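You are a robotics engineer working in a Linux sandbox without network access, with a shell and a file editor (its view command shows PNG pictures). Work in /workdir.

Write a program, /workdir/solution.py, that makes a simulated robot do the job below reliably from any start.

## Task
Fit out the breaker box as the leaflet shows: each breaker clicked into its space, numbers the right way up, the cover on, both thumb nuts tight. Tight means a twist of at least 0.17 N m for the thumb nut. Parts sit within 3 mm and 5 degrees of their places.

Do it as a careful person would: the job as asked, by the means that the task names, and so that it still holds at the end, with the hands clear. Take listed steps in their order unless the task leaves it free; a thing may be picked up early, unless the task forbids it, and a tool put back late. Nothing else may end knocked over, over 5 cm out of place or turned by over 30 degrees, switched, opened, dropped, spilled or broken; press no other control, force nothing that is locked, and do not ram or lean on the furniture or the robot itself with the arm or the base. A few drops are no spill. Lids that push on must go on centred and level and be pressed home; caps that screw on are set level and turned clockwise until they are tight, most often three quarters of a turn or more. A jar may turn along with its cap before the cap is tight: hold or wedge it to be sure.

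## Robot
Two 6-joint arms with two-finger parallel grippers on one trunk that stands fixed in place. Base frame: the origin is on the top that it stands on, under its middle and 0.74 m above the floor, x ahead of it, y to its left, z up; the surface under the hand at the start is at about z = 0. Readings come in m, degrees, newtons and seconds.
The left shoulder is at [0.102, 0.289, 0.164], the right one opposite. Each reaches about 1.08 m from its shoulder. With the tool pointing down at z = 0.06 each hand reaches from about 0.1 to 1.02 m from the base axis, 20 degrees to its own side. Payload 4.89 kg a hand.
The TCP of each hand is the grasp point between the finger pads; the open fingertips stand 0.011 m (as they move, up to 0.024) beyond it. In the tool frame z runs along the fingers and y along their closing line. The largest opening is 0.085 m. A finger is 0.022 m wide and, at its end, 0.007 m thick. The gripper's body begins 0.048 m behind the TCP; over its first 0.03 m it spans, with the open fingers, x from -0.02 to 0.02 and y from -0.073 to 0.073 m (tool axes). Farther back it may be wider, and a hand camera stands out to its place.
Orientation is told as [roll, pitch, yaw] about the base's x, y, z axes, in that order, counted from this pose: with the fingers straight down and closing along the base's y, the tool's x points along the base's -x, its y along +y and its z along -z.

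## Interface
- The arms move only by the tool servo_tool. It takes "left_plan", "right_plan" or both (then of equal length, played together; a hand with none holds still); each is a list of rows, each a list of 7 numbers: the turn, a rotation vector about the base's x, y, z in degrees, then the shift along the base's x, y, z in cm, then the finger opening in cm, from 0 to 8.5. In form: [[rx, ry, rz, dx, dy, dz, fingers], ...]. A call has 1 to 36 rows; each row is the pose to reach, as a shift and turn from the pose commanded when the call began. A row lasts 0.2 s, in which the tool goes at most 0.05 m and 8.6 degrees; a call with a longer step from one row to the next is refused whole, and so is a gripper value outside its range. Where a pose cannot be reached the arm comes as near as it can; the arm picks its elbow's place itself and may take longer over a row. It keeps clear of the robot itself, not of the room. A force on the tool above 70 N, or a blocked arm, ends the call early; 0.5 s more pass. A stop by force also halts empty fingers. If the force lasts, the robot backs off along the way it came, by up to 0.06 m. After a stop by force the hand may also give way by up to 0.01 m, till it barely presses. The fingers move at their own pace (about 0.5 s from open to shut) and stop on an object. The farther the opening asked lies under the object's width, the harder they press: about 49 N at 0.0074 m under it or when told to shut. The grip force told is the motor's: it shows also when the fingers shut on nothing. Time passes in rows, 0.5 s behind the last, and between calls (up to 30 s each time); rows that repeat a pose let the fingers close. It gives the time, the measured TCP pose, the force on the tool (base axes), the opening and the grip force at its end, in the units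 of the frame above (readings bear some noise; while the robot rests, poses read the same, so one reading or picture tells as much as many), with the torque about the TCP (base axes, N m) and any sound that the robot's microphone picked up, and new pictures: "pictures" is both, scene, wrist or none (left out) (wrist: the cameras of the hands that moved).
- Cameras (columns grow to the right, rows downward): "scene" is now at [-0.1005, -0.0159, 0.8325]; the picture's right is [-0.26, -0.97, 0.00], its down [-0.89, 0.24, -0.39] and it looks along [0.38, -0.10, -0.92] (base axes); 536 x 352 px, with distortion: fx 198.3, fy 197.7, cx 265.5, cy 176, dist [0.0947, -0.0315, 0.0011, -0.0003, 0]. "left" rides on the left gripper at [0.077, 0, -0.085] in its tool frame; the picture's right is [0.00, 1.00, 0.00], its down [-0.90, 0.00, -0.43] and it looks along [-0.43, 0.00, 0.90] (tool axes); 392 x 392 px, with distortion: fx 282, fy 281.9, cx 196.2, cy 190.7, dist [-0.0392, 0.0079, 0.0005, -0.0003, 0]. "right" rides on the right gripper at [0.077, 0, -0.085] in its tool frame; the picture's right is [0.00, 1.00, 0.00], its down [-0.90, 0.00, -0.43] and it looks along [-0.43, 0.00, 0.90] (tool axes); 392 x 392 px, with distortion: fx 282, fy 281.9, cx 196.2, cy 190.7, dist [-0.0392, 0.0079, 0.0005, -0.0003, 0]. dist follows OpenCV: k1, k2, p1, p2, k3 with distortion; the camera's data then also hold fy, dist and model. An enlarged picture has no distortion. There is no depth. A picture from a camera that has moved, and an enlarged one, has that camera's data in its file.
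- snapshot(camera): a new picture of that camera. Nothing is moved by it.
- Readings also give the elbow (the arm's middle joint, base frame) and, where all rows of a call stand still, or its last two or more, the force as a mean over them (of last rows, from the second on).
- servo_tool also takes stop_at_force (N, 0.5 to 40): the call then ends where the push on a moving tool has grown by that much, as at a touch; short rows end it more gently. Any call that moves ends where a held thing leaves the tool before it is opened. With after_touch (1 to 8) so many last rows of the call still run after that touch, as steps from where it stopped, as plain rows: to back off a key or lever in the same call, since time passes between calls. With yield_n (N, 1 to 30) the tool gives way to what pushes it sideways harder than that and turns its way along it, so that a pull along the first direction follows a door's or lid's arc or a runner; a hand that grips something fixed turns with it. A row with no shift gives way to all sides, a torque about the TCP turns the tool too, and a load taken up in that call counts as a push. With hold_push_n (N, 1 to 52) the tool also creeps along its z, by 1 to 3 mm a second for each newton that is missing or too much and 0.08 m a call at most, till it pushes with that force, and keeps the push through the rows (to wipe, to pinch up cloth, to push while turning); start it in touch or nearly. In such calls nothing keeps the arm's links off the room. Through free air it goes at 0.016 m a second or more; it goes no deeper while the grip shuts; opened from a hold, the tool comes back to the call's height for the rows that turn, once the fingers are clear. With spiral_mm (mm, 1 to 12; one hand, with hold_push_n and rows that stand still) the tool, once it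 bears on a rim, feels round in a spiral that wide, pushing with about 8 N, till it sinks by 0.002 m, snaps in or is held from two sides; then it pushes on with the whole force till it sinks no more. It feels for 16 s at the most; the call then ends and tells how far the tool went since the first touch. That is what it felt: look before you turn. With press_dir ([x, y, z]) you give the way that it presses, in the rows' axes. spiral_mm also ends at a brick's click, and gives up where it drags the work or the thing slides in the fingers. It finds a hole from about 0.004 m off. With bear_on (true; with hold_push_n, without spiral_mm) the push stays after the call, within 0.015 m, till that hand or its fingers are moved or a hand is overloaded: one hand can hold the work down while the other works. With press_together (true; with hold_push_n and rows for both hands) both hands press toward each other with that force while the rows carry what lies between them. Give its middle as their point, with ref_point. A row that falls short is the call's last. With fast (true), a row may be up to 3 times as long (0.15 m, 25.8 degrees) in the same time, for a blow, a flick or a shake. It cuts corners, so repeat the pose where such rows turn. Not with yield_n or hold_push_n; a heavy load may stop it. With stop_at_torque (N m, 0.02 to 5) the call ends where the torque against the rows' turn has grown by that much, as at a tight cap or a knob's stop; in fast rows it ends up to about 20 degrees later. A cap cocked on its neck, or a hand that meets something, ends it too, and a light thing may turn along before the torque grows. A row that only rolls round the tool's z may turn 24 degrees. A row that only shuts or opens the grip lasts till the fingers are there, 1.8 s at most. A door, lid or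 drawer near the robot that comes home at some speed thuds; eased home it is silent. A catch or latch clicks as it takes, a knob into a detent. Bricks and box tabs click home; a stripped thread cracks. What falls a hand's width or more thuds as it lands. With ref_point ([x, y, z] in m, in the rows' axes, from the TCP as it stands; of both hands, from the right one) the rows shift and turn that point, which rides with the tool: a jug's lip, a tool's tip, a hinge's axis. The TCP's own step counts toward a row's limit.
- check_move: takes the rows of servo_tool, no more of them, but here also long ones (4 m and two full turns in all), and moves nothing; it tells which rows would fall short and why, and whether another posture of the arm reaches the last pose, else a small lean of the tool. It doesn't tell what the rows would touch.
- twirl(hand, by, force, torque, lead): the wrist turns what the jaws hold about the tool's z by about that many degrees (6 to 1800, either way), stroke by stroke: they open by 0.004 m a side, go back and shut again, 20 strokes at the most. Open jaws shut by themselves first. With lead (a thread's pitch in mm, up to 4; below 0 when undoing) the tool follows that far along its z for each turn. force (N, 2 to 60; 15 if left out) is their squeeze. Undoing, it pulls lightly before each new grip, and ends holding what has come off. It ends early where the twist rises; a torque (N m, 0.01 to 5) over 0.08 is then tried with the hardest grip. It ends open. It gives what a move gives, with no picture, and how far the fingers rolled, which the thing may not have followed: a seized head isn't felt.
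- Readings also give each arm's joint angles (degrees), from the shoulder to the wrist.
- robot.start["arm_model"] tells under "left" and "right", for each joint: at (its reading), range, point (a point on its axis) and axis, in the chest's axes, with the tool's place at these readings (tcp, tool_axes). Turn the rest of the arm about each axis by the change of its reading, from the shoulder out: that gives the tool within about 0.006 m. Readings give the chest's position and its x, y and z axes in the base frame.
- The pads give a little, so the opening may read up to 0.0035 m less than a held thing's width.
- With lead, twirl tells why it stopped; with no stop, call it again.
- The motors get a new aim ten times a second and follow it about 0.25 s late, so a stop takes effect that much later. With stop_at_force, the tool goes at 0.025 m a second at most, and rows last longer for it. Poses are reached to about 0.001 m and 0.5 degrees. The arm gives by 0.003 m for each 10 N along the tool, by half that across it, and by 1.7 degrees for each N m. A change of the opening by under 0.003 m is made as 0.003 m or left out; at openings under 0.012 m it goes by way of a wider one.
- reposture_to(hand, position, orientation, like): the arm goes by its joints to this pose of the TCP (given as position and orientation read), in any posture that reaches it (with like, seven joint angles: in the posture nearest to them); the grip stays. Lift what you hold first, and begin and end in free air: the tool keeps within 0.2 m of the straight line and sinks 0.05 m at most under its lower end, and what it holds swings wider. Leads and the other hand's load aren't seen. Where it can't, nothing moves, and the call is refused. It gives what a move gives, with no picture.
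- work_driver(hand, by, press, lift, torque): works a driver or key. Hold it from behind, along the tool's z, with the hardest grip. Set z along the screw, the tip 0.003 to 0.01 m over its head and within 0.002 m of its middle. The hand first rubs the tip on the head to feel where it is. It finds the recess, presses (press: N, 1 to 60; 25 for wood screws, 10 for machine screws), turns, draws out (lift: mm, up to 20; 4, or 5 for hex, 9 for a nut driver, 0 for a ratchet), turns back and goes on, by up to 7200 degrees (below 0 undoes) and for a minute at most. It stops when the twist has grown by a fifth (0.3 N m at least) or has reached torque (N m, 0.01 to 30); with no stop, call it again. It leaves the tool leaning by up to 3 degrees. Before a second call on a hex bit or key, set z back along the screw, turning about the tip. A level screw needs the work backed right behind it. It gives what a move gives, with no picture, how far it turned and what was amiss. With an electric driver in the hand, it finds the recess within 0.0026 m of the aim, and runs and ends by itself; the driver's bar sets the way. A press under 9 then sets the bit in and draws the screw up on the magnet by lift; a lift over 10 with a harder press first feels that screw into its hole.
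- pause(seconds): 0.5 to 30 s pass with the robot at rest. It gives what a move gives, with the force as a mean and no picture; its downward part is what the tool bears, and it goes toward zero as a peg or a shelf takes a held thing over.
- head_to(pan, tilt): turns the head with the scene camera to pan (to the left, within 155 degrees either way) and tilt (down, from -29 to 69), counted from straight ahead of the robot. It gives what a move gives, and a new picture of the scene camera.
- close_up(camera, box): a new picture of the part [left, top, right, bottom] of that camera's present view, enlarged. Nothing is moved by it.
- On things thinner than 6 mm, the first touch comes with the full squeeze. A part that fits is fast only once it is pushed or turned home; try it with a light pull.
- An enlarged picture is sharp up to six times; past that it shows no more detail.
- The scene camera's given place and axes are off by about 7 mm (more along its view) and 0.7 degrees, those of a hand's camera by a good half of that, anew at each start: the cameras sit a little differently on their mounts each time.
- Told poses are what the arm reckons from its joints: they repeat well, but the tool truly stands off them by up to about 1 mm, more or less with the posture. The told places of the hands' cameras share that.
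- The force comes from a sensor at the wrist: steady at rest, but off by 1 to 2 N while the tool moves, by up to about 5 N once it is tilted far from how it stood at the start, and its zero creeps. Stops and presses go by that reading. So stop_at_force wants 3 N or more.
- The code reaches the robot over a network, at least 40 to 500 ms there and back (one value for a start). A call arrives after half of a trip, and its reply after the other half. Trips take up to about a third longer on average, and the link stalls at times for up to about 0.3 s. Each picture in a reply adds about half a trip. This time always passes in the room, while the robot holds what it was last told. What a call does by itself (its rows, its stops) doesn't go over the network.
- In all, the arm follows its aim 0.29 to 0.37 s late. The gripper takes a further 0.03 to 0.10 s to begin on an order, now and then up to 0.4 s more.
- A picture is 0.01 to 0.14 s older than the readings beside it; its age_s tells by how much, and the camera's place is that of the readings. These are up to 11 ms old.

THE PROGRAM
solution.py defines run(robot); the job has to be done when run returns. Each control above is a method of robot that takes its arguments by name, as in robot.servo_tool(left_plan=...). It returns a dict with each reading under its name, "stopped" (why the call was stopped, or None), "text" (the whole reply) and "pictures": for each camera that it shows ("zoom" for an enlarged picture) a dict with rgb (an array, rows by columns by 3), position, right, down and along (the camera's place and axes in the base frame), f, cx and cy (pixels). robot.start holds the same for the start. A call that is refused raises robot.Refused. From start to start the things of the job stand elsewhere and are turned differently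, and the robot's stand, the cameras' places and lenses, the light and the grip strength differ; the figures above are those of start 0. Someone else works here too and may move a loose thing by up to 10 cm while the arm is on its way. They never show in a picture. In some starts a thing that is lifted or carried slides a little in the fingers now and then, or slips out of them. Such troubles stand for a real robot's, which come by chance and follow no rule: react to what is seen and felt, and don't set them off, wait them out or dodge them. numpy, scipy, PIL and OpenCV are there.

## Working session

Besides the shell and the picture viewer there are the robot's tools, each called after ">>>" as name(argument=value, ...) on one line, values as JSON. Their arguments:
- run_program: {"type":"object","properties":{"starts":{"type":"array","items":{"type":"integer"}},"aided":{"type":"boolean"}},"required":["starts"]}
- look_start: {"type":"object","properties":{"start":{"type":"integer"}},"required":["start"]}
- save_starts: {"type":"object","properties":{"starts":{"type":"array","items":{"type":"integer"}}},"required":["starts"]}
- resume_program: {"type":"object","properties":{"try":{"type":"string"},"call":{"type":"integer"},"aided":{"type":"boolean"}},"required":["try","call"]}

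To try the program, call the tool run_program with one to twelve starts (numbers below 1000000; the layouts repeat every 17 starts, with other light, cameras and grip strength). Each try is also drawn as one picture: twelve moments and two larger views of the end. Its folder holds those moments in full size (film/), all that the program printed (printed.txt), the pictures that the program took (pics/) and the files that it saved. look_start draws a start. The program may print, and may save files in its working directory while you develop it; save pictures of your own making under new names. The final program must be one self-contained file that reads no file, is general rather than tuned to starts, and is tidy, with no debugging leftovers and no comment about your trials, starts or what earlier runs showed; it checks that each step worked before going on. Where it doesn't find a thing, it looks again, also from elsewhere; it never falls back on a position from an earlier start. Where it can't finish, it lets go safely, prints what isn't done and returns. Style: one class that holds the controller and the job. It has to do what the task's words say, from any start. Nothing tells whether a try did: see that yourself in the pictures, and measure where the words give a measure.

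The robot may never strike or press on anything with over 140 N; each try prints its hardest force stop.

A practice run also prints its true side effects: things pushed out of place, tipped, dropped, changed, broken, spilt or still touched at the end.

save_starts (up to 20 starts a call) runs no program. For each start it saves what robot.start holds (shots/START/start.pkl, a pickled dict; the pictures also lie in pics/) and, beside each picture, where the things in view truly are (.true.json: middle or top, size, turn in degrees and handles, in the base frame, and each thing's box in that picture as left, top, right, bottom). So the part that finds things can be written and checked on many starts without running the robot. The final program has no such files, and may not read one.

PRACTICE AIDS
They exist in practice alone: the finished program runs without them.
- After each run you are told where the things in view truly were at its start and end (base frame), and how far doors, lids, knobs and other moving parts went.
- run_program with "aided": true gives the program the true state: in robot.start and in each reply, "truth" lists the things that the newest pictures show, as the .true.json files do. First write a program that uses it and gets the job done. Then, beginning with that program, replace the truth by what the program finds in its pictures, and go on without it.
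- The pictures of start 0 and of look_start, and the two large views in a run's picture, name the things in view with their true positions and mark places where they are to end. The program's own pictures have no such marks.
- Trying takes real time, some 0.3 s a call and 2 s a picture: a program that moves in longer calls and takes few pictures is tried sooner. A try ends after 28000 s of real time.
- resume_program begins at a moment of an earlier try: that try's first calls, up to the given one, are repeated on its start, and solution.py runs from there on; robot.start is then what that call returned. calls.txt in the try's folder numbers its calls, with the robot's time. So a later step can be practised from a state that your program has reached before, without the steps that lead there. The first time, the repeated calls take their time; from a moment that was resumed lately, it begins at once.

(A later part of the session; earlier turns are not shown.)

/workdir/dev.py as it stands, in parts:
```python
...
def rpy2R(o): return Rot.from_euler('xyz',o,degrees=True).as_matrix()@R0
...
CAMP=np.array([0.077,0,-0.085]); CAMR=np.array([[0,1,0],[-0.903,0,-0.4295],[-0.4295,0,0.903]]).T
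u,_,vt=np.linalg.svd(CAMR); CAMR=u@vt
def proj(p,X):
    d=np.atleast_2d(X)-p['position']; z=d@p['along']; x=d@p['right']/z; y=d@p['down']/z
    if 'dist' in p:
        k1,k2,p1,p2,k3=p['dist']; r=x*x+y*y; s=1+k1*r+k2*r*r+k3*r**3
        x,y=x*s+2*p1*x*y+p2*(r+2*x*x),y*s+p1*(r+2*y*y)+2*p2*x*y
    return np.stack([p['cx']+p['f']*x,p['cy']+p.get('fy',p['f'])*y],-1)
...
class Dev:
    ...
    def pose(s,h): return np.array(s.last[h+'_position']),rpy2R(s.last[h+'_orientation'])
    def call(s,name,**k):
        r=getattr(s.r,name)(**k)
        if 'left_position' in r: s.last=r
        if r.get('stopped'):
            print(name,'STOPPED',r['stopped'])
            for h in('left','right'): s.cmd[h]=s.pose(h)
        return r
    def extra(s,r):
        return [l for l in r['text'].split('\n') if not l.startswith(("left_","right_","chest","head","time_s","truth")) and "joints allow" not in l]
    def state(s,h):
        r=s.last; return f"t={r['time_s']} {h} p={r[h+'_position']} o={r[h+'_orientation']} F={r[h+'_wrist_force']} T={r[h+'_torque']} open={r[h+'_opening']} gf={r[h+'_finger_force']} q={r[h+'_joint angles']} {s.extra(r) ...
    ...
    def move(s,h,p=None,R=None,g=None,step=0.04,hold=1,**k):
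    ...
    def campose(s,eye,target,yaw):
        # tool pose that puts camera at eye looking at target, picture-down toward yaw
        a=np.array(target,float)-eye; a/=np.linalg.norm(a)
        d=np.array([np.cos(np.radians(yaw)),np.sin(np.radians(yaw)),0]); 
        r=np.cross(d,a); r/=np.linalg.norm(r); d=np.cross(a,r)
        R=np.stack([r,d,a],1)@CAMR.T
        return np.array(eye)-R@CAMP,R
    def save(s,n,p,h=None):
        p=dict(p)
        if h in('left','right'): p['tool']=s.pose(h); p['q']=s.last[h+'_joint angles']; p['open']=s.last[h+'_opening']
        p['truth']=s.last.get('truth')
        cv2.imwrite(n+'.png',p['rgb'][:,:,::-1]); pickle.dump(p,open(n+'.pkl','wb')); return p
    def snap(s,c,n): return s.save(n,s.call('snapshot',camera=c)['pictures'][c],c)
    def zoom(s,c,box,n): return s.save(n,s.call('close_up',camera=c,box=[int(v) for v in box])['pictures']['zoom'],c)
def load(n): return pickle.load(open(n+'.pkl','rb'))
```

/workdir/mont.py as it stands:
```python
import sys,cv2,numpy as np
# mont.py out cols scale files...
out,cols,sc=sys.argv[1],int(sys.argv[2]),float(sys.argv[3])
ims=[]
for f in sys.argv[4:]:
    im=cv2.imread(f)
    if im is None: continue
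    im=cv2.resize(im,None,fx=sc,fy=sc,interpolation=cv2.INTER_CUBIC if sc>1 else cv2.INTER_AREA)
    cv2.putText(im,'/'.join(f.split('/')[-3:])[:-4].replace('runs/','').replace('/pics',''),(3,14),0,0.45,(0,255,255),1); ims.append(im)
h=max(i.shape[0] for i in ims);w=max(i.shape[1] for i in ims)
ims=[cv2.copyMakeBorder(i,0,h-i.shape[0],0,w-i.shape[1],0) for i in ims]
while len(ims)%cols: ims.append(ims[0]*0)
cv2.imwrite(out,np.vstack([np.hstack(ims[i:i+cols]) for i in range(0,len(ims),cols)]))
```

View /workdir/tmp/a.png

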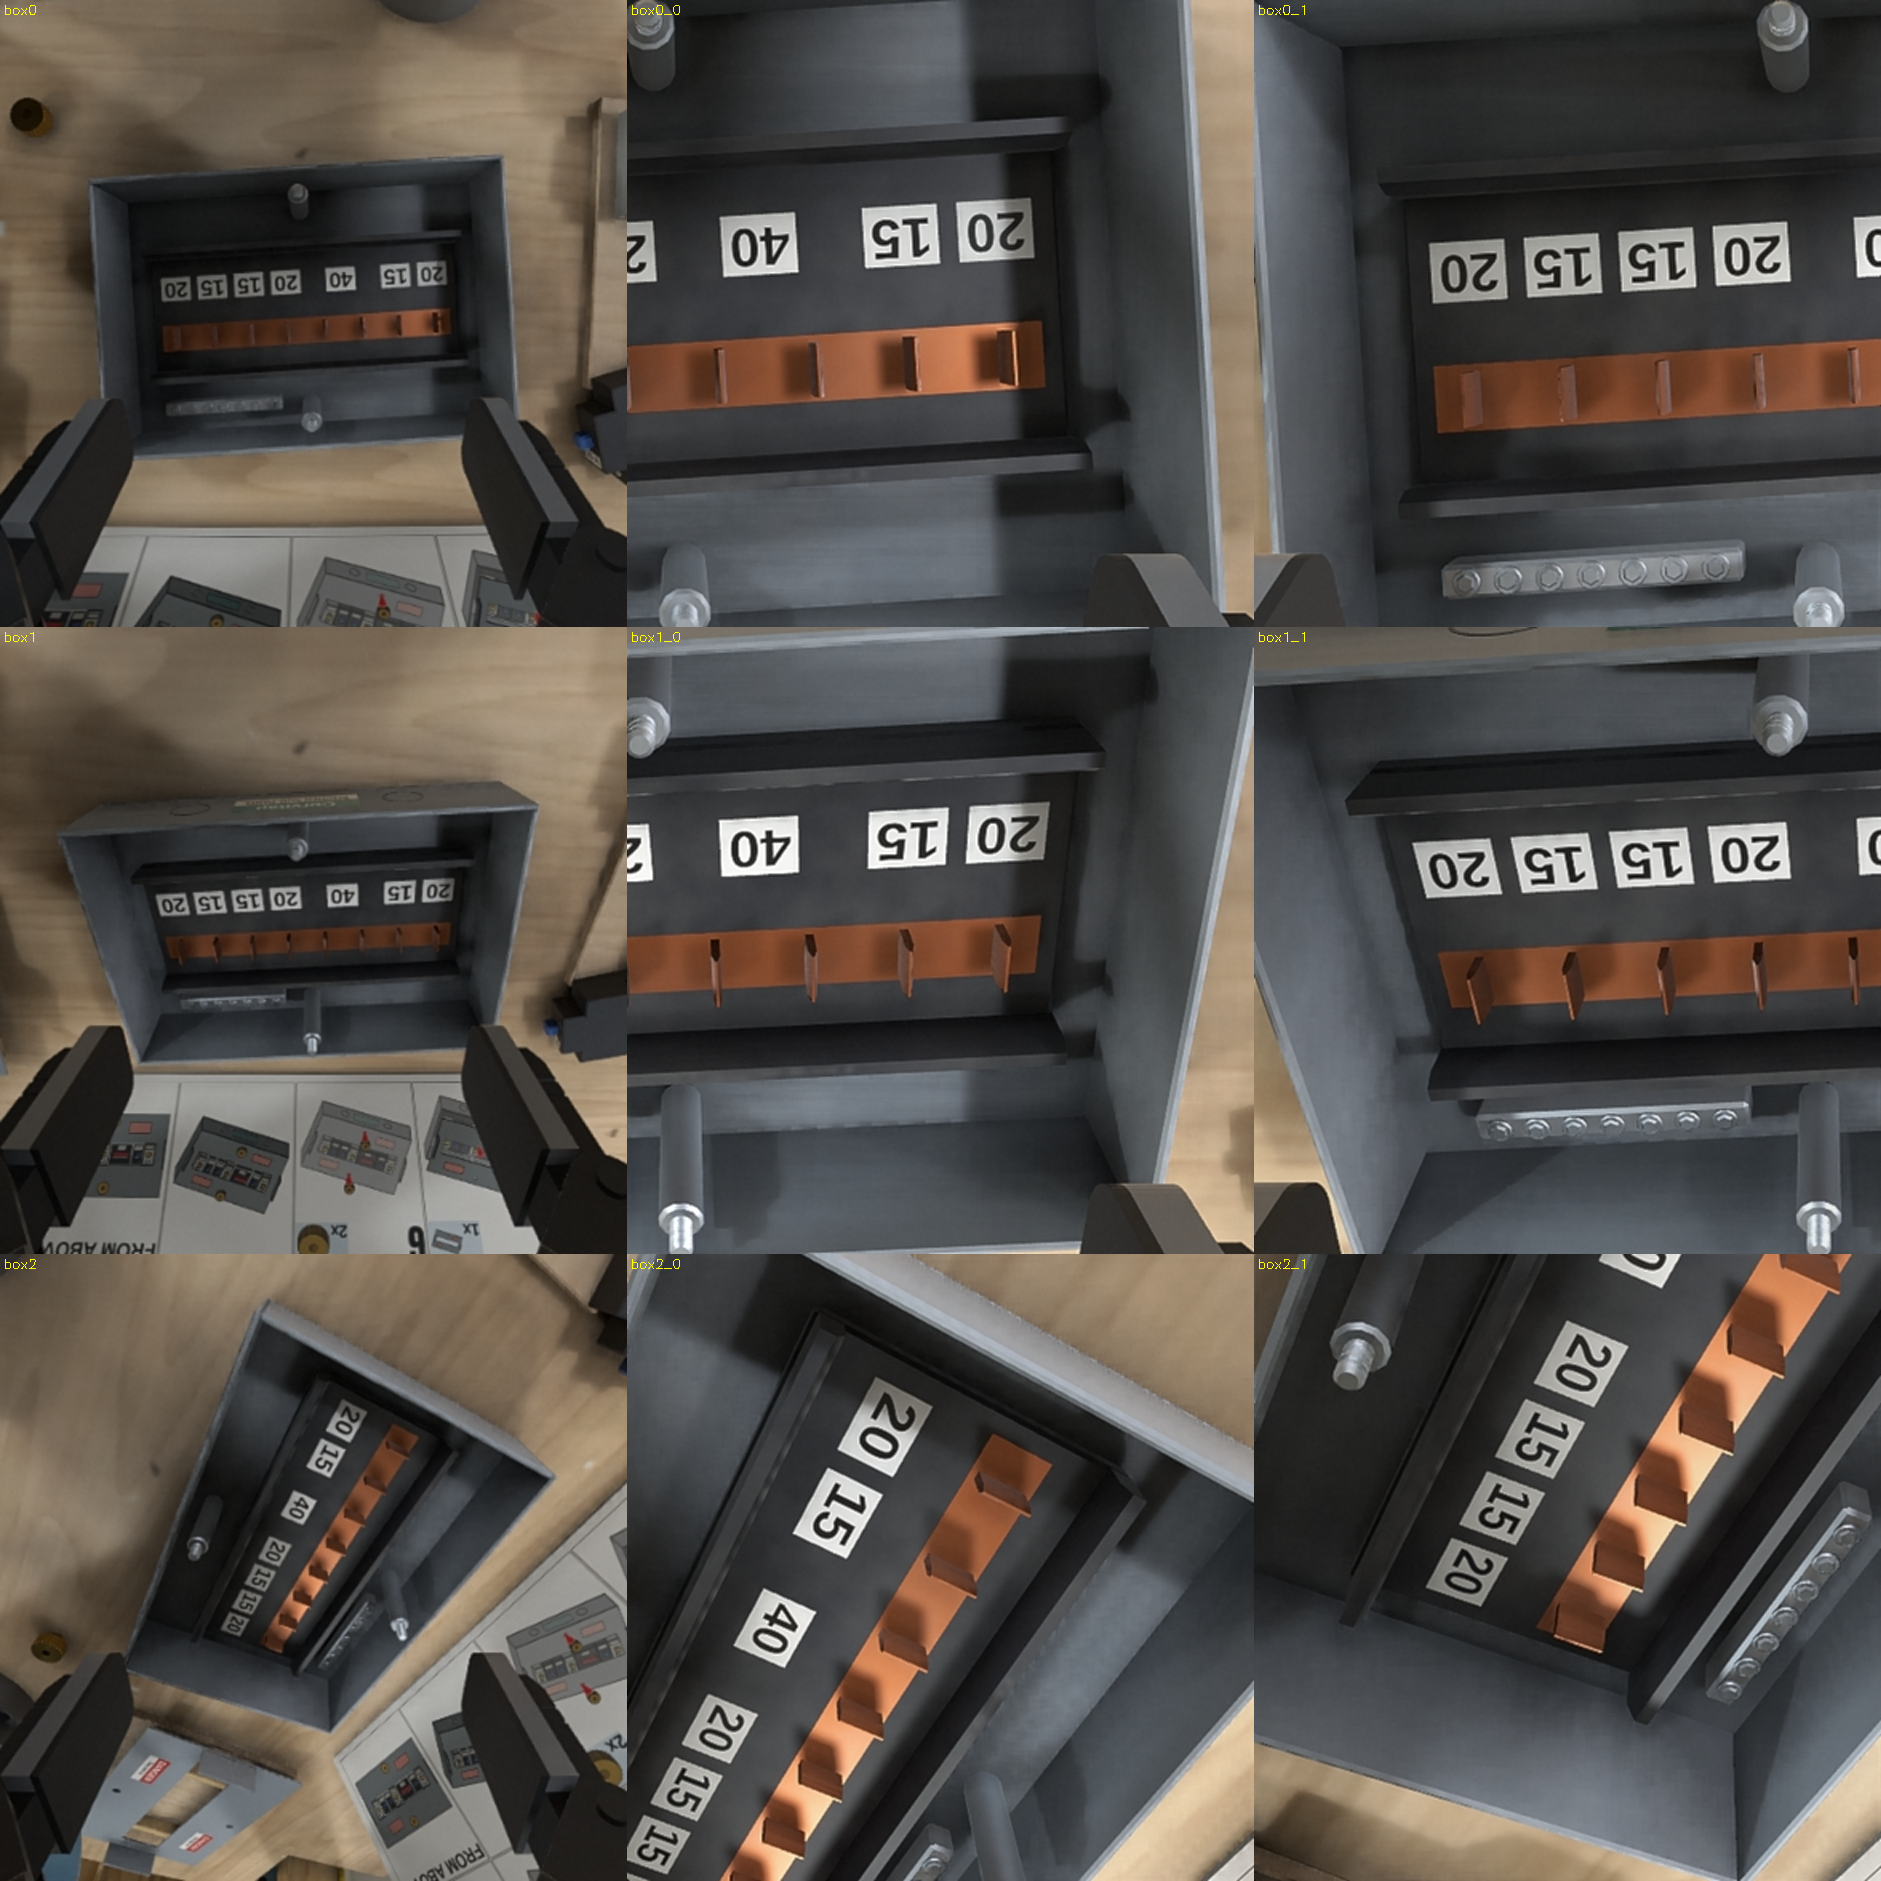

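View /workdir/tmp/b.png

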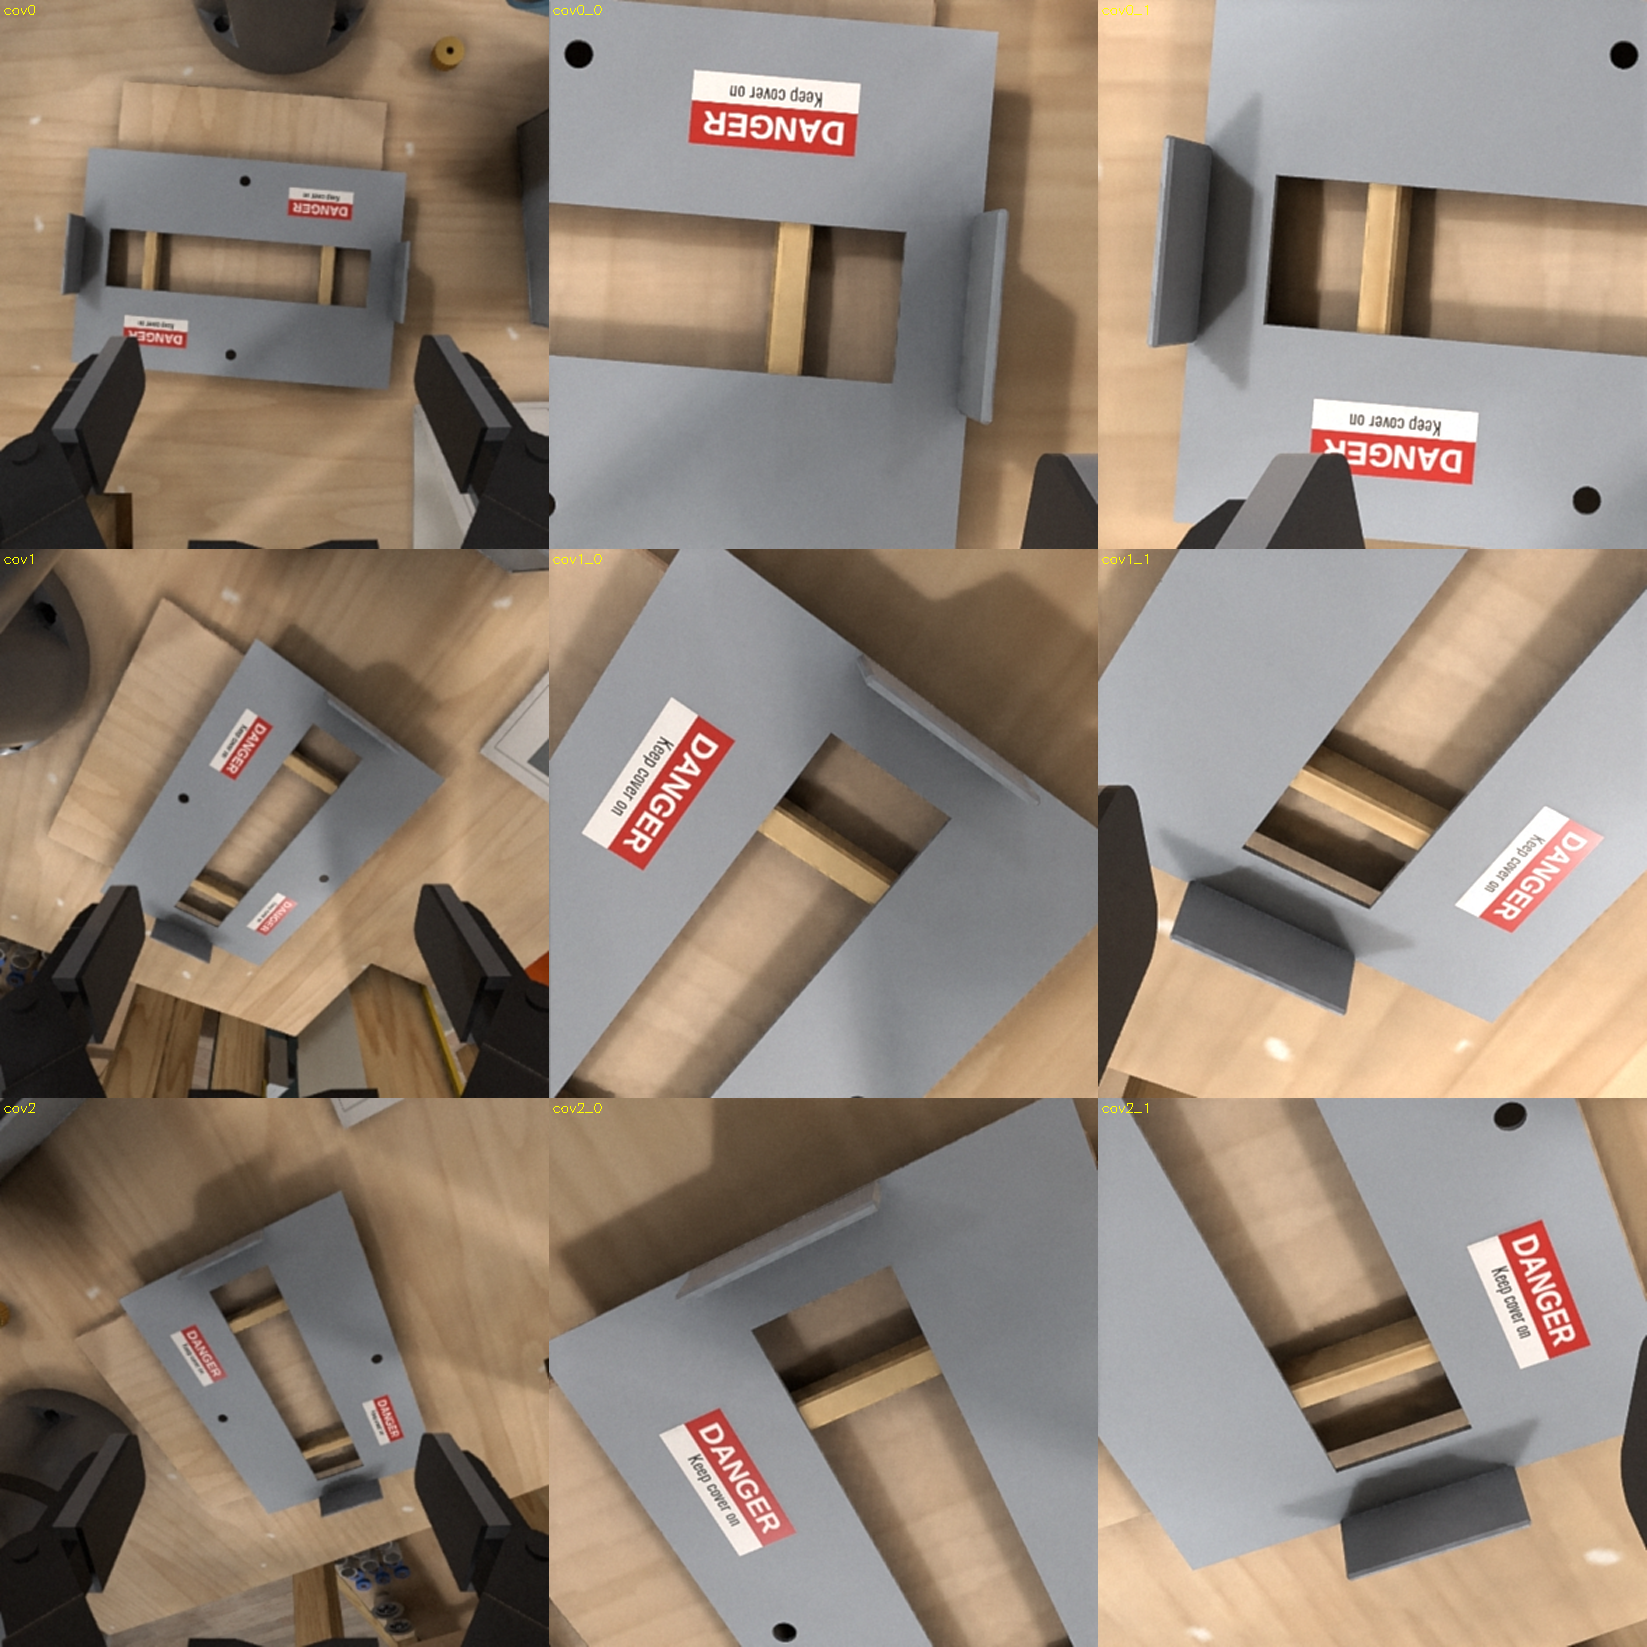

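```bash
cd /workdir; cat >> dev.py <<'E'

def rotv(v): return Rot.from_rotvec(v).as_matrix()
class Kin:
    def __init__(s,start,h):
        m=start['arm_model'][h]; P=np.array(m['point'])+start['chest position']; A=np.array(m['axis'])
        s.sg=np.sign(A[0,2]); v=A[1]; s.base=P[0]
        pl=lambda d: np.linalg.norm(d-(d@v)*v)
        s.l1=pl(P[3]-P[1]); s.l2=pl(P[4]-P[3]); s.off=[(P[i]-P[0])@v for i in(1,3,5)]
        s.d5=abs((P[6]-P[5])@A[5]); s.d6=(np.array(m['tcp'])+start['chest position']-P[5])@np.array(m['tool_axes'])[2]
        s.rng=np.radians(np.array(m['range'])[[0,1,3,4,5,6]])
    def fk(s,q):
        th=s.sg*q[0]; u=np.array([np.cos(th),np.sin(th),0]); v=np.array([-u[1],u[0],0]); z=np.array([0,0,1.])
        d=lambda a: np.cos(a)*z+np.sin(a)*u
        e=s.base+s.l1*d(q[1]); w1=e+s.l2*d(q[1]+q[2]); a=q[1]+q[2]-q[3]+np.pi/2; w=d(a)
        c=w1+s.off[2]*v+s.d5*w; n=np.cross(v,w)
        tz=np.sin(q[4])*n+s.sg*np.cos(q[4])*v
        x0=-w; y0=np.cross(tz,x0); r=s.sg*q[5]
        tx=np.cos(r)*x0+np.sin(r)*y0
        return c+s.d6*tz,np.stack([tx,np.cross(tz,tx),tz],1)
    def ik(s,p,R):
        tz=R[:,2]; c=p-s.d6*tz-s.base; r=np.hypot(c[0],c[1])
        if r<abs(s.off[2])+1e-3: return None
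        th=np.arctan2(c[1],c[0])-np.arcsin(s.off[2]/r); u=np.array([np.cos(th),np.sin(th),0]); v=np.array([-u[1],u[0],0])
        w=np.cross(tz,v); w/=np.linalg.norm(w); n=np.cross(v,w)
        k=c-s.d5*w; rho,hh=k@u,k[2]; D=(rho**2+hh**2-s.l1**2-s.l2**2)/(2*s.l1*s.l2)
        if abs(D)>1: return None
        q2=np.arccos(D); q1=np.arctan2(rho,hh)-np.arctan2(s.l2*np.sin(q2),s.l1+s.l2*D)
        a=np.arctan2(w@u,w[2]); a=(a+np.pi/2)%(2*np.pi)-np.pi/2
        q3=q1+q2+np.pi/2-a; q4=np.arctan2(tz@n,s.sg*tz@v)
        x0=-w; y0=np.cross(tz,x0); q5=s.sg*np.arctan2(R[:,0]@y0,R[:,0]@x0)
        return np.array([s.sg*((th+np.pi)%(2*np.pi)-np.pi),q1,q2,q3,q4,q5])
def jmove(d,h,p,R,g=None,hold=1,**k):
    K=Kin(d.r.start,h)
    if np.shape(R)==(3,): R=rpy2R(R)
    if g is not None: d.grip[h]=g
    q0=K.ik(*d.cmd[h]); q1=K.ik(np.array(p,float),R)
    if q1 is None or (q1<K.rng[:,0]).any() or (q1>K.rng[:,1]).any(): print('NO IK',h,p,q1); return None
    n=1
    while True:
        ps=[K.fk(q0+(q1-q0)*i/n) for i in range(n+1)]
        if all(np.linalg.norm(a[0]-b[0])<0.048 and Rot.from_matrix(a[1]@b[1].T).magnitude()<np.radians(8.3) for a,b in zip(ps,ps[1:])): break
        n+=1
    ps=ps[1:]
    while ps:
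        part,ps=ps[:20],ps[20:]
        if not ps: part+=[part[-1]]*hold
        p0,Ra=d.cmd[h]
        rows=[[*map(float,Rot.from_matrix(Rb@Ra.T).as_rotvec(degrees=True)),*map(float,(pb-p0)*100),d.grip[h]] for pb,Rb in part]
        d.cmd[h]=part[-1]
        r=d.call('servo_tool',**{h+'_plan':rows},**k)
        e=d.extra(r)
        if e:
            print('jmove',h,np.round(p,3),e); d.cmd[h]=d.pose(h); break
    return r
E
python3 -c "
from dev import *
import re,glob
np.set_printoptions(precision=4,suppress=True)
st=pickle.load(open('shots/0/start.pkl','rb'))
for f in sorted(glob.glob('runs/005_start0/???[0-9].pkl'))+sorted(glob.glob('runs/004_start0/l?.pkl')):
    p=load(f[:-4]); h='right' if 'cov' in f else 'left'; K=Kin(st,h)
    q=np.radians(np.array(p['q'])[[0,1,3,4,5,6]]); a,R=K.fk(q)
    print(f[-8:],(a-p['tool'][0])*1000,np.degrees(Rot.from_matrix(R@p['tool'][1].T).magnitude()).round(2),np.degrees(K.ik(*p['tool'])-q).round(2), p['tool'][1].T@(p['position']-p['tool'][0]), (p['tool'][1].T@p['along']))
print(K.__dict__)
"

```

```text
box0.pkl [-0.3702  0.1222 -0.051 ] 0.05 [-0.01  0.02 -0.03  0.02  0.02 -0.03] [ 0.078  -0.0007 -0.0848] [-0.4302  0.0009  0.9028]
box1.pkl [-0.2462  0.2551  0.0862] 0.13 [-0.01  0.04 -0.04  0.01 -0.01  0.11] [ 0.0778 -0.0004 -0.0852] [-0.4291  0.001   0.9032]
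box2.pkl [ 0.114   0.2083 -0.5286] 0.04 [ 0.03 -0.02 -0.05 -0.04  0.01  0.02] [ 0.0766 -0.0011 -0.0847] [-0.4294 -0.0007  0.9031]
box3.pkl [0.0918 0.0214 0.3253] 0.03 [0.03 0.02 0.03 0.04 0.03 0.03] [ 0.0756 -0.0004 -0.085 ] [-0.4292 -0.0014  0.9032]
box4.pkl [ 0.359  -0.0033  0.4435] 0.1 [ 0.02  0.04 -0.01 -0.07 -0.03  0.02] [ 0.0758  0.0004 -0.0849] [-0.4301 -0.0015  0.9028]
box5.pkl [ 0.2973  0.0739 -0.5173] 0.02 [ 0.04 -0.03 -0.04 -0.06  0.02  0.04] [ 0.0766  0.0008 -0.0851] [-0.4312 -0.0004  0.9023]
brk0.pkl [-0.0155  0.3106 -0.2941] 0.08 [-0.02  0.01 -0.05 -0.03 -0.08 -0.02] [ 0.0767  0.0015 -0.0851] [-0.4309 -0.0015  0.9025]
brk1.pkl [ 0.3152 -0.0721  0.3261] 0.06 [-0.   -0.01  0.06  0.03 -0.06 -0.01] [ 0.0766  0.0013 -0.0851] [-0.4323 -0.0015  0.9017]
brk2.pkl [0.0035 0.1983 0.0248] 0.06 [-0.01  0.02 -0.03 -0.02 -0.06 -0.02] [ 0.0767  0.0013 -0.0853] [-0.4311 -0.0015  0.9022]
brk3.pkl [-0.0653  0.1381 -0.0803] 0.06 [-0.02  0.02 -0.03 -0.03 -0.06 -0.03] [ 0.0768  0.0012 -0.0852] [-0.4308 -0.0018  0.9024]
brk4.pkl [0.5247 0.0473 0.8838] 0.15 [ 0.06  0.09 -0.02 -0.07  0.04  0.06] [ 0.0765  0.001  -0.0854] [-0.4308 -0.0004  0.9025]
cov0.pkl [0.1218 0.0644 0.0878] 0.06 [ 0.    0.02  0.   -0.02  0.03  0.04] [ 0.0771 -0.0006 -0.0845] [-0.4304  0.0023  0.9027]
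cov1.pkl [-0.0799  0.185   0.2677] 0.1 [-0.    0.1  -0.    0.01  0.03 -0.  ] [ 0.0766 -0.001  -0.0844] [-0.4294  0.0003  0.9032]
cov2.pkl [ 0.0434 -0.0146  0.074 ] 0.07 [ 0.02 -0.03  0.04  0.05  0.02 -0.03] [ 0.076  -0.0004 -0.0846] [-0.4298 -0.0014  0.9029]
cov3.pkl [ 0.0125 -0.0586 -0.3323] 0.06 [ 0.04 -0.02 -0.03 -0.02  0.02 -0.01] [ 0.0778  0.0001 -0.0845] [-0.4318  0.      0.902 ]
0/l0.pkl [ 0.0152 -0.3131  0.3281] 0.03 [-0.09 -0.07  0.08  0.   -0.06 -0.09] [ 0.0763 -0.0012 -0.085 ] [-0.4284 -0.0002  0.9036]
0/l1.pkl [0.3121 0.6912 0.4192] 0.12 [ 0.07  0.01  0.05 -0.02 -0.05 -0.01] [ 0.0764 -0.0012 -0.0852] [-0.4281 -0.0003  0.9038]
0/l2.pkl [ 0.3784  0.2467 -0.1846] 0.07 [ 0.   -0.13  0.03  0.02 -0.01  0.09] [ 0.0767 -0.0011 -0.0848] [-0.4292 -0.0014  0.9031]
0/l3.pkl [-0.0516 -0.2629  0.1806] 0.1 [ 0.02  0.05 -0.01 -0.02  0.08  0.  ] [ 0.0781 -0.0006 -0.0851] [-0.4301  0.0007  0.9028]
{'sg': np.float64(-1.0), 'base': array([0.0601, 0.42  , 0.164 ]), 'l1': np.float64(0.42498914853948105), 'l2': np.float64(0.3920426722376956), 'off': [np.float64(-0.13801539999999995), np.float64(-0.007034939999999961), np.float64(-0.13395711999999996)], 'd5': np.float64(0.09998024), 'd6': np.float64(0.24199389999999998), 'rng': array([[-2.9671,  2.9671],
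       [-1.6581,  1.9548],
       [ 0.0349,  2.8623],
       [-1.1519,  4.7647],
       [-2.9671,  2.9671],
       [-3.0543,  3.0543]])}
```

```bash
cd /workdir; python3 -c "
from dev import *
import glob
np.set_printoptions(precision=2,suppress=True,linewidth=200)
for pat in ['runs/005_start0/b??[0-9].pkl runs/004_start0/l?.pkl','runs/005_start0/cov[0-9].pkl']:
    fs=sum([sorted(glob.glob(x)) for x in pat.split()],[])
    P=[load(f[:-4]) for f in fs]
    A=np.vstack([np.hstack([p['tool'][1],np.eye(3)]) for p in P]); y=np.hstack([p['position']-p['tool'][0] for p in P])
    x=np.linalg.lstsq(A,y,rcond=None)[0]; print(x*1000); print(((A@x-y)*1000).reshape(-1,3).T)
    Rs=Rot.from_matrix([p['tool'][1].T@np.stack([p['right'],p['down'],p['along']],1) for p in P]); m=Rs.mean()
    print(m.as_matrix().round(4).tolist()); print(np.array([p['tool'][1]@r for p,r in zip(P,(Rs*m.inv()).as_rotvec(degrees=True))]).T)
for s in range(17):
    st=pickle.load(open(f'shots/{s}/start.pkl','rb')); o=[]
    for h in('left','right'):
        R=rpy2R(st[h+'_orientation']); p=st['pictures'][h]
        o+=list(1000*(p['position']-np.array(st[h+'_position'])-R@CAMP))+[p['f'],p['cx'],p['cy']]
    print(s,np.array(o))
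"
cat > solution.py <<'E'
import sys; sys.path.insert(0,'/workdir')
from dev import *
def run(robot):
    d=Dev(robot)
    def view(h,t,dist,az,el,name,yaw=None,zs=()):
        t=np.array(t,float); a=np.radians(az); e=np.radians(el)
        eye=t+dist*np.array([-np.cos(a)*np.sin(e),-np.sin(a)*np.sin(e),np.cos(e)])
        p,R=d.campose(eye,t,az if yaw is None else yaw)
        if jmove(d,h,p,R,hold=2) is None: return
        print(name,d.state(h)); pic=d.snap(h,name)
        for j,(X,s) in enumerate(zs):
            c=proj(pic,X)[0]; w=s*282/((np.array(X)-pic['position'])@pic['along'])/2
            b=np.array([c[0]-w,c[1]-w,c[0]+w,c[1]+w])
            if b.min()<0 or b.max()>392: continue
            d.zoom(h,b,f'{name}_{j}')
    d.move('right',[0.36,-0.2,0.30]); d.move('right',[0.36,-0.45,0.20])
    d.move('left',[0.40,0.30,0.30])
    B=np.array([0.256,-0.09,0.03])
    for i,(az,el) in enumerate([(60,20),(100,30)]):
        view('left',B,0.30,az,el,f'box{i+5}',zs=[(B+[0,0.065,0],0.16),(B+[0,-0.065,0],0.16)])
    G=[0.269,0.189,0.045]; G2=[0.285,0.269,0.025]; S=[0.343,0.349,0.02]; D=[0.156,0.287,0.035]; S2=[0.341,0.132,0.02]
    for i,(az,el) in enumerate([(90,35),(50,30),(0,10),(-60,20),(-120,35),(-170,40),(140,40)]):
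        view('left',[0.29,0.23,0.02],0.30,az,el,f'brk{i}',zs=[(G,0.11),(G2,0.11),(S,0.11),(D,0.11),(S2,0.11)])
    jmove(d,'left',[0.40,0.30,0.30],[0,0,0])
    r=d.call('head_to',pan=130,tilt=35); d.save('s0',r['pictures']['scene'])
    r=d.call('head_to',pan=-130,tilt=35); d.save('s1',r['pictures']['scene'])
    jmove(d,'left',[0.2,-0.05,0.45],[0,0,0])
    for i,eye in enumerate([[0.35,0.15,0.45],[0.35,-0.1,0.45]]):
        t=[-0.05,0,0.4]
        p,R=d.campose(np.array(eye),t,np.degrees(np.arctan2(t[1]-eye[1],t[0]-eye[0])))
        p,R=p,R
        print(Kin(robot.start,'left').ik(p,R))
E
```

```text
[ 76.83   0.04 -84.76  -1.01  -0.61   0.39]
[[ 0.05  0.01 -0.14 -0.04 -0.04 -0.28  0.23  0.12  0.03 -0.07 -0.03 -0.13  0.16 -0.05  0.18]
 [ 0.09 -0.13  0.13  0.23 -0.06 -0.27  0.23 -0.01  0.07  0.07 -0.26  0.3  -0.31 -0.08  0.02]
 [-0.15  0.02  0.42 -0.04  0.22  0.03  0.02  0.07 -0.16 -0.06 -0.23 -0.13 -0.22  0.29 -0.09]]
[[-0.0008, -0.9028, -0.4301], [1.0, -0.0006, -0.0007], [0.0003, -0.4301, 0.9028]]
[[ 0.09  0.12  0.04  0.06  0.06  0.04  0.08  0.15  0.09  0.08  0.01  0.1   0.11  0.03  0.1 ]
 [-0.01  0.06  0.02  0.01  0.01  0.06 -0.01  0.05  0.01 -0.02  0.05  0.04  0.06  0.06  0.  ]
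 [-0.02 -0.01 -0.02 -0.02  0.01 -0.02  0.03  0.02  0.01 -0.01 -0.04  0.02  0.04 -0.03 -0.04]]
[ 76.87  -0.07 -85.42  -0.66  -0.7   -0.81]
[[-0.06 -0.05  0.12 -0.01]
 [-0.16  0.04 -0.01  0.14]
 [-0.08  0.17 -0.09  0.  ]]
[[-0.0002, -0.9027, -0.4303], [1.0, -0.0004, 0.0003], [-0.0005, -0.4303, 0.9027]]
[[ 0.11  0.06  0.09  0.08]
 [-0.    0.02  0.09 -0.04]
 [ 0.01 -0.03  0.01 -0.06]]
0 [ -0.8   -0.73   0.3  282.   196.2  190.7   -0.3   -0.6   -0.3  282.   196.2  190.7 ]
1 [  0.15   1.2    0.43 282.   196.2  190.7   -0.4    0.4   -0.4  282.   196.2  190.7 ]
2 [ -0.     1.13  -0.1  282.   196.2  190.7   -0.2    0.3   -0.4  282.   196.2  190.7 ]
3 [ -0.8   -0.23  -0.1  282.   196.2  190.7   -0.6   -0.6   -0.3  282.   196.2  190.7 ]
4 [ -0.8    0.2   -0.2  282.   196.2  190.7   -0.4    0.3   -0.73 282.   196.2  190.7 ]
5 [ -0.9   -0.57   0.3  282.   196.2  190.7   -0.61  -0.65  -0.83 282.   196.2  190.7 ]
6 [  0.     1.3    0.4  282.   196.2  190.7   -0.05   0.9   -0.33 282.   196.2  190.7 ]
7 [ -0.1   -1.2    0.2  282.   196.2  190.7    0.25  -0.8   -0.17 282.   196.2  190.7 ]
8 [  0.2    1.1    0.   282.   196.2  190.7    0.1    0.53  -0.6  282.   196.2  190.7 ]
9 [ -1.2    0.1    0.2  282.   196.2  190.7   -0.7   -0.05  -0.9  282.   196.2  190.7 ]
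10 [ -0.05  -1.5    0.23 282.   196.2  190.7    0.4   -1.    -0.5  282.   196.2  190.7 ]
11 [ -0.8   -0.3    0.2  282.   196.2  190.7   -0.65  -0.03  -0.53 282.   196.2  190.7 ]
12 [ -0.4  -1.    0.2 282.  196.2 190.7  -0.1  -0.8  -0.4 282.  196.2 190.7]
13 [  0.8  -0.4   0.1 282.  196.2 190.7   0.7  -0.1  -0.5 282.  196.2 190.7]
14 [ -0.3  -0.7  -0.1 282.  196.2 190.7   0.3  -0.6  -0.4 282.  196.2 190.7]
15 [  0.1    1.11   0.1  282.   196.2  190.7    0.25   0.6   -1.67 282.   196.2  190.7 ]
16 [  1.1    0.38   0.5  282.   196.2  190.7    0.65   0.4   -0.67 282.   196.2  190.7 ]
```

>>> run_program(starts=[0])

```text
start 0: the program ran to its end; ended at 56 s after 62 calls; force stops 0; side effects: none; picture: runs/006_start0/film.png
truly, at the start (base frame, m): breaker box middle [0.256, -0.09, 0.034], turned -87.0 degrees; slotted steel cover middle [0.298, -0.455, 0.036], turned -95.0 degrees; ground-fault breaker middle [0.156, 0.144, 0.044], turned -93.0 degrees; single breaker middle [0.343, 0.349, 0.017], turned 55.0 degrees; double breaker middle [0.156, 0.287, 0.034], turned 166.0 degrees; ground-fault breaker middle [0.285, 0.269, 0.021], turned 39.0 degrees; single breaker middle [0.341, 0.132, 0.018], turned -3.0 degrees; single breaker middle [0.132, 0.212, 0.021], turned 140.0 degrees; ground-fault breaker middle [0.269, 0.189, 0.044], turned -93.0 degrees; thumb nut middle [0.122, -0.283, 0.008], turned 161.0 degrees; leaflet middle [0.51, -0.1, 0.133], turned -90.0 degrees
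truly, at the end (base frame, m): breaker box middle [0.256, -0.09, 0.034], turned -87.0 degrees; slotted steel cover middle [0.298, -0.455, 0.036], turned -95.0 degrees; ground-fault breaker middle [0.156, 0.144, 0.044], turned -93.0 degrees; single breaker middle [0.343, 0.349, 0.017], turned 55.0 degrees; double breaker middle [0.156, 0.287, 0.034], turned 166.0 degrees; ground-fault breaker middle [0.285, 0.269, 0.021], turned 39.0 degrees; single breaker middle [0.341, 0.132, 0.018], turned -3.0 degrees; single breaker middle [0.132, 0.212, 0.021], turned 140.0 degrees; ground-fault breaker middle [0.269, 0.189, 0.044], turned -93.0 degrees; cover board middle [0.269, -0.453, 0.012], turned -95.0 degrees; leaflet middle [0.51, -0.1, 0.133], turned -90.0 degrees; work light cord middle [0.769, -0.486, 0.052]
box5 t=10.1 left p=[0.2386, -0.1187, 0.2201] o=[0.1, 5.6, 59.8] F=[0.4, 0.1, -0.3] T=[-0.01, 0.06, 0.01] open=0.0853 gf=0.1 q=[55.8, 8.8, 0.0, 100.1, 111.2, 84.9, 115.7] []
box6 t=12.7 left p=[0.2666, -0.1556, 0.212] o=[0.2, -4.5, 100.1] F=[0.2, 0.1, -0.1] T=[-0.01, 0.03, 0.01] open=0.0853 gf=0.1 q=[58.2, 19.0, 0.0, 86.6, 101.4, 91.5, 158.4] []
brk0 t=15.7 left p=[0.2892, 0.1481, 0.1949] o=[-0.1, -9.5, 90.2] F=[0.4, -0.5, -0.4] T=[0.08, 0.06, 0.02] open=0.0853 gf=0.2 q=[33.4, -14.3, 0.0, 124.2, 104.7, 97.9, 124.0] []
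brk1 t=18.3 left p=[0.2466, 0.179, 0.2013] o=[0.1, -4.7, 50.0] F=[0.2, -0.4, -0.4] T=[0.07, 0.02, 0.02] open=0.0853 gf=0.1 q=[30.2, -28.1, 0.0, 132.5, 105.1, 94.6, 80.1] []
brk2 t=21.3 left p=[0.289, 0.2302, 0.2135] o=[0.3, 15.4, 0.3] F=[0.5, -0.4, -0.1] T=[0.06, 0.05, -0.01] open=0.0853 gf=0.1 q=[10.5, -21.5, 0.0, 124.3, 87.5, 87.4, 10.4] []
brk3 t=24.4 left p=[0.273, 0.2597, 0.2104] o=[0.0, 5.5, -60.0] F=[0.4, -0.2, -0.1] T=[0.04, 0.04, 0.02] open=0.0853 gf=0.2 q=[11.1, -33.1, 0.0, 132.3, 95.6, 94.1, -48.8] []
brk4 t=27.7 left p=[0.3307, 0.3015, 0.1949] o=[0.1, -9.5, -120.0] F=[0.2, -0.2, 0.0] T=[0.04, 0.0, -0.01] open=0.0853 gf=0.0 q=[-10.3, -29.7, 0.0, 132.8, 97.0, 82.7, -130.7] []
brk5 t=30.7 left p=[0.3854, 0.2468, 0.1873] o=[0.1, -14.6, -170.0] F=[0.8, -0.1, 0.0] T=[0.01, 0.11, -0.01] open=0.0853 gf=0.0 q=[4.1, -9.2, 0.0, 119.8, 96.4, 86.4, -166.3] []
brk6 t=40.8 left p=[0.3642, 0.1681, 0.187] o=[-0.2, -14.5, 139.9] F=[1.1, 0.1, 0.1] T=[0.0, 0.15, 0.04] open=0.0853 gf=0.0 q=[22.7, -3.6, 0.0, 115.0, 97.6, 94.5, 163.2] []
[ 0.25776949 -0.04340835  1.38431972  0.42582128  1.05899429 -2.78129878]
[ 0.75723591  0.5727958   0.58101248  0.2114486   1.14388148 -2.84930101]
```

```bash
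cd /workdir/runs/006_start0; ls brk*png | tr '\n' ' '; python3 /workdir/mont.py /workdir/tmp/a.png 5 1 brk0_*.png brk1_*.png brk2_*.png brk3_*.png brk4_*.png brk5_*.png brk6_*.png;  python3 /workdir/mont.py /workdir/tmp/b.png 3 1.2 brk?.png s0.png s1.png
```

```text
brk0.png brk0_0.png brk0_1.png brk0_2.png brk0_3.png brk0_4.png brk1.png brk1_0.png brk1_1.png brk1_2.png brk1_4.png brk2.png brk2_0.png brk2_1.png brk2_2.png brk2_4.png brk3.png brk3_0.png brk3_1.png brk3_2.png brk3_3.png brk3_4.png brk4.png brk4_0.png brk4_1.png brk4_3.png brk4_4.png brk5.png brk5_0.png brk5_1.png brk5_2.png brk5_3.png brk5_4.png brk6.png brk6_0.png brk6_1.png brk6_2.png brk6_3.png brk6_4.png 
```

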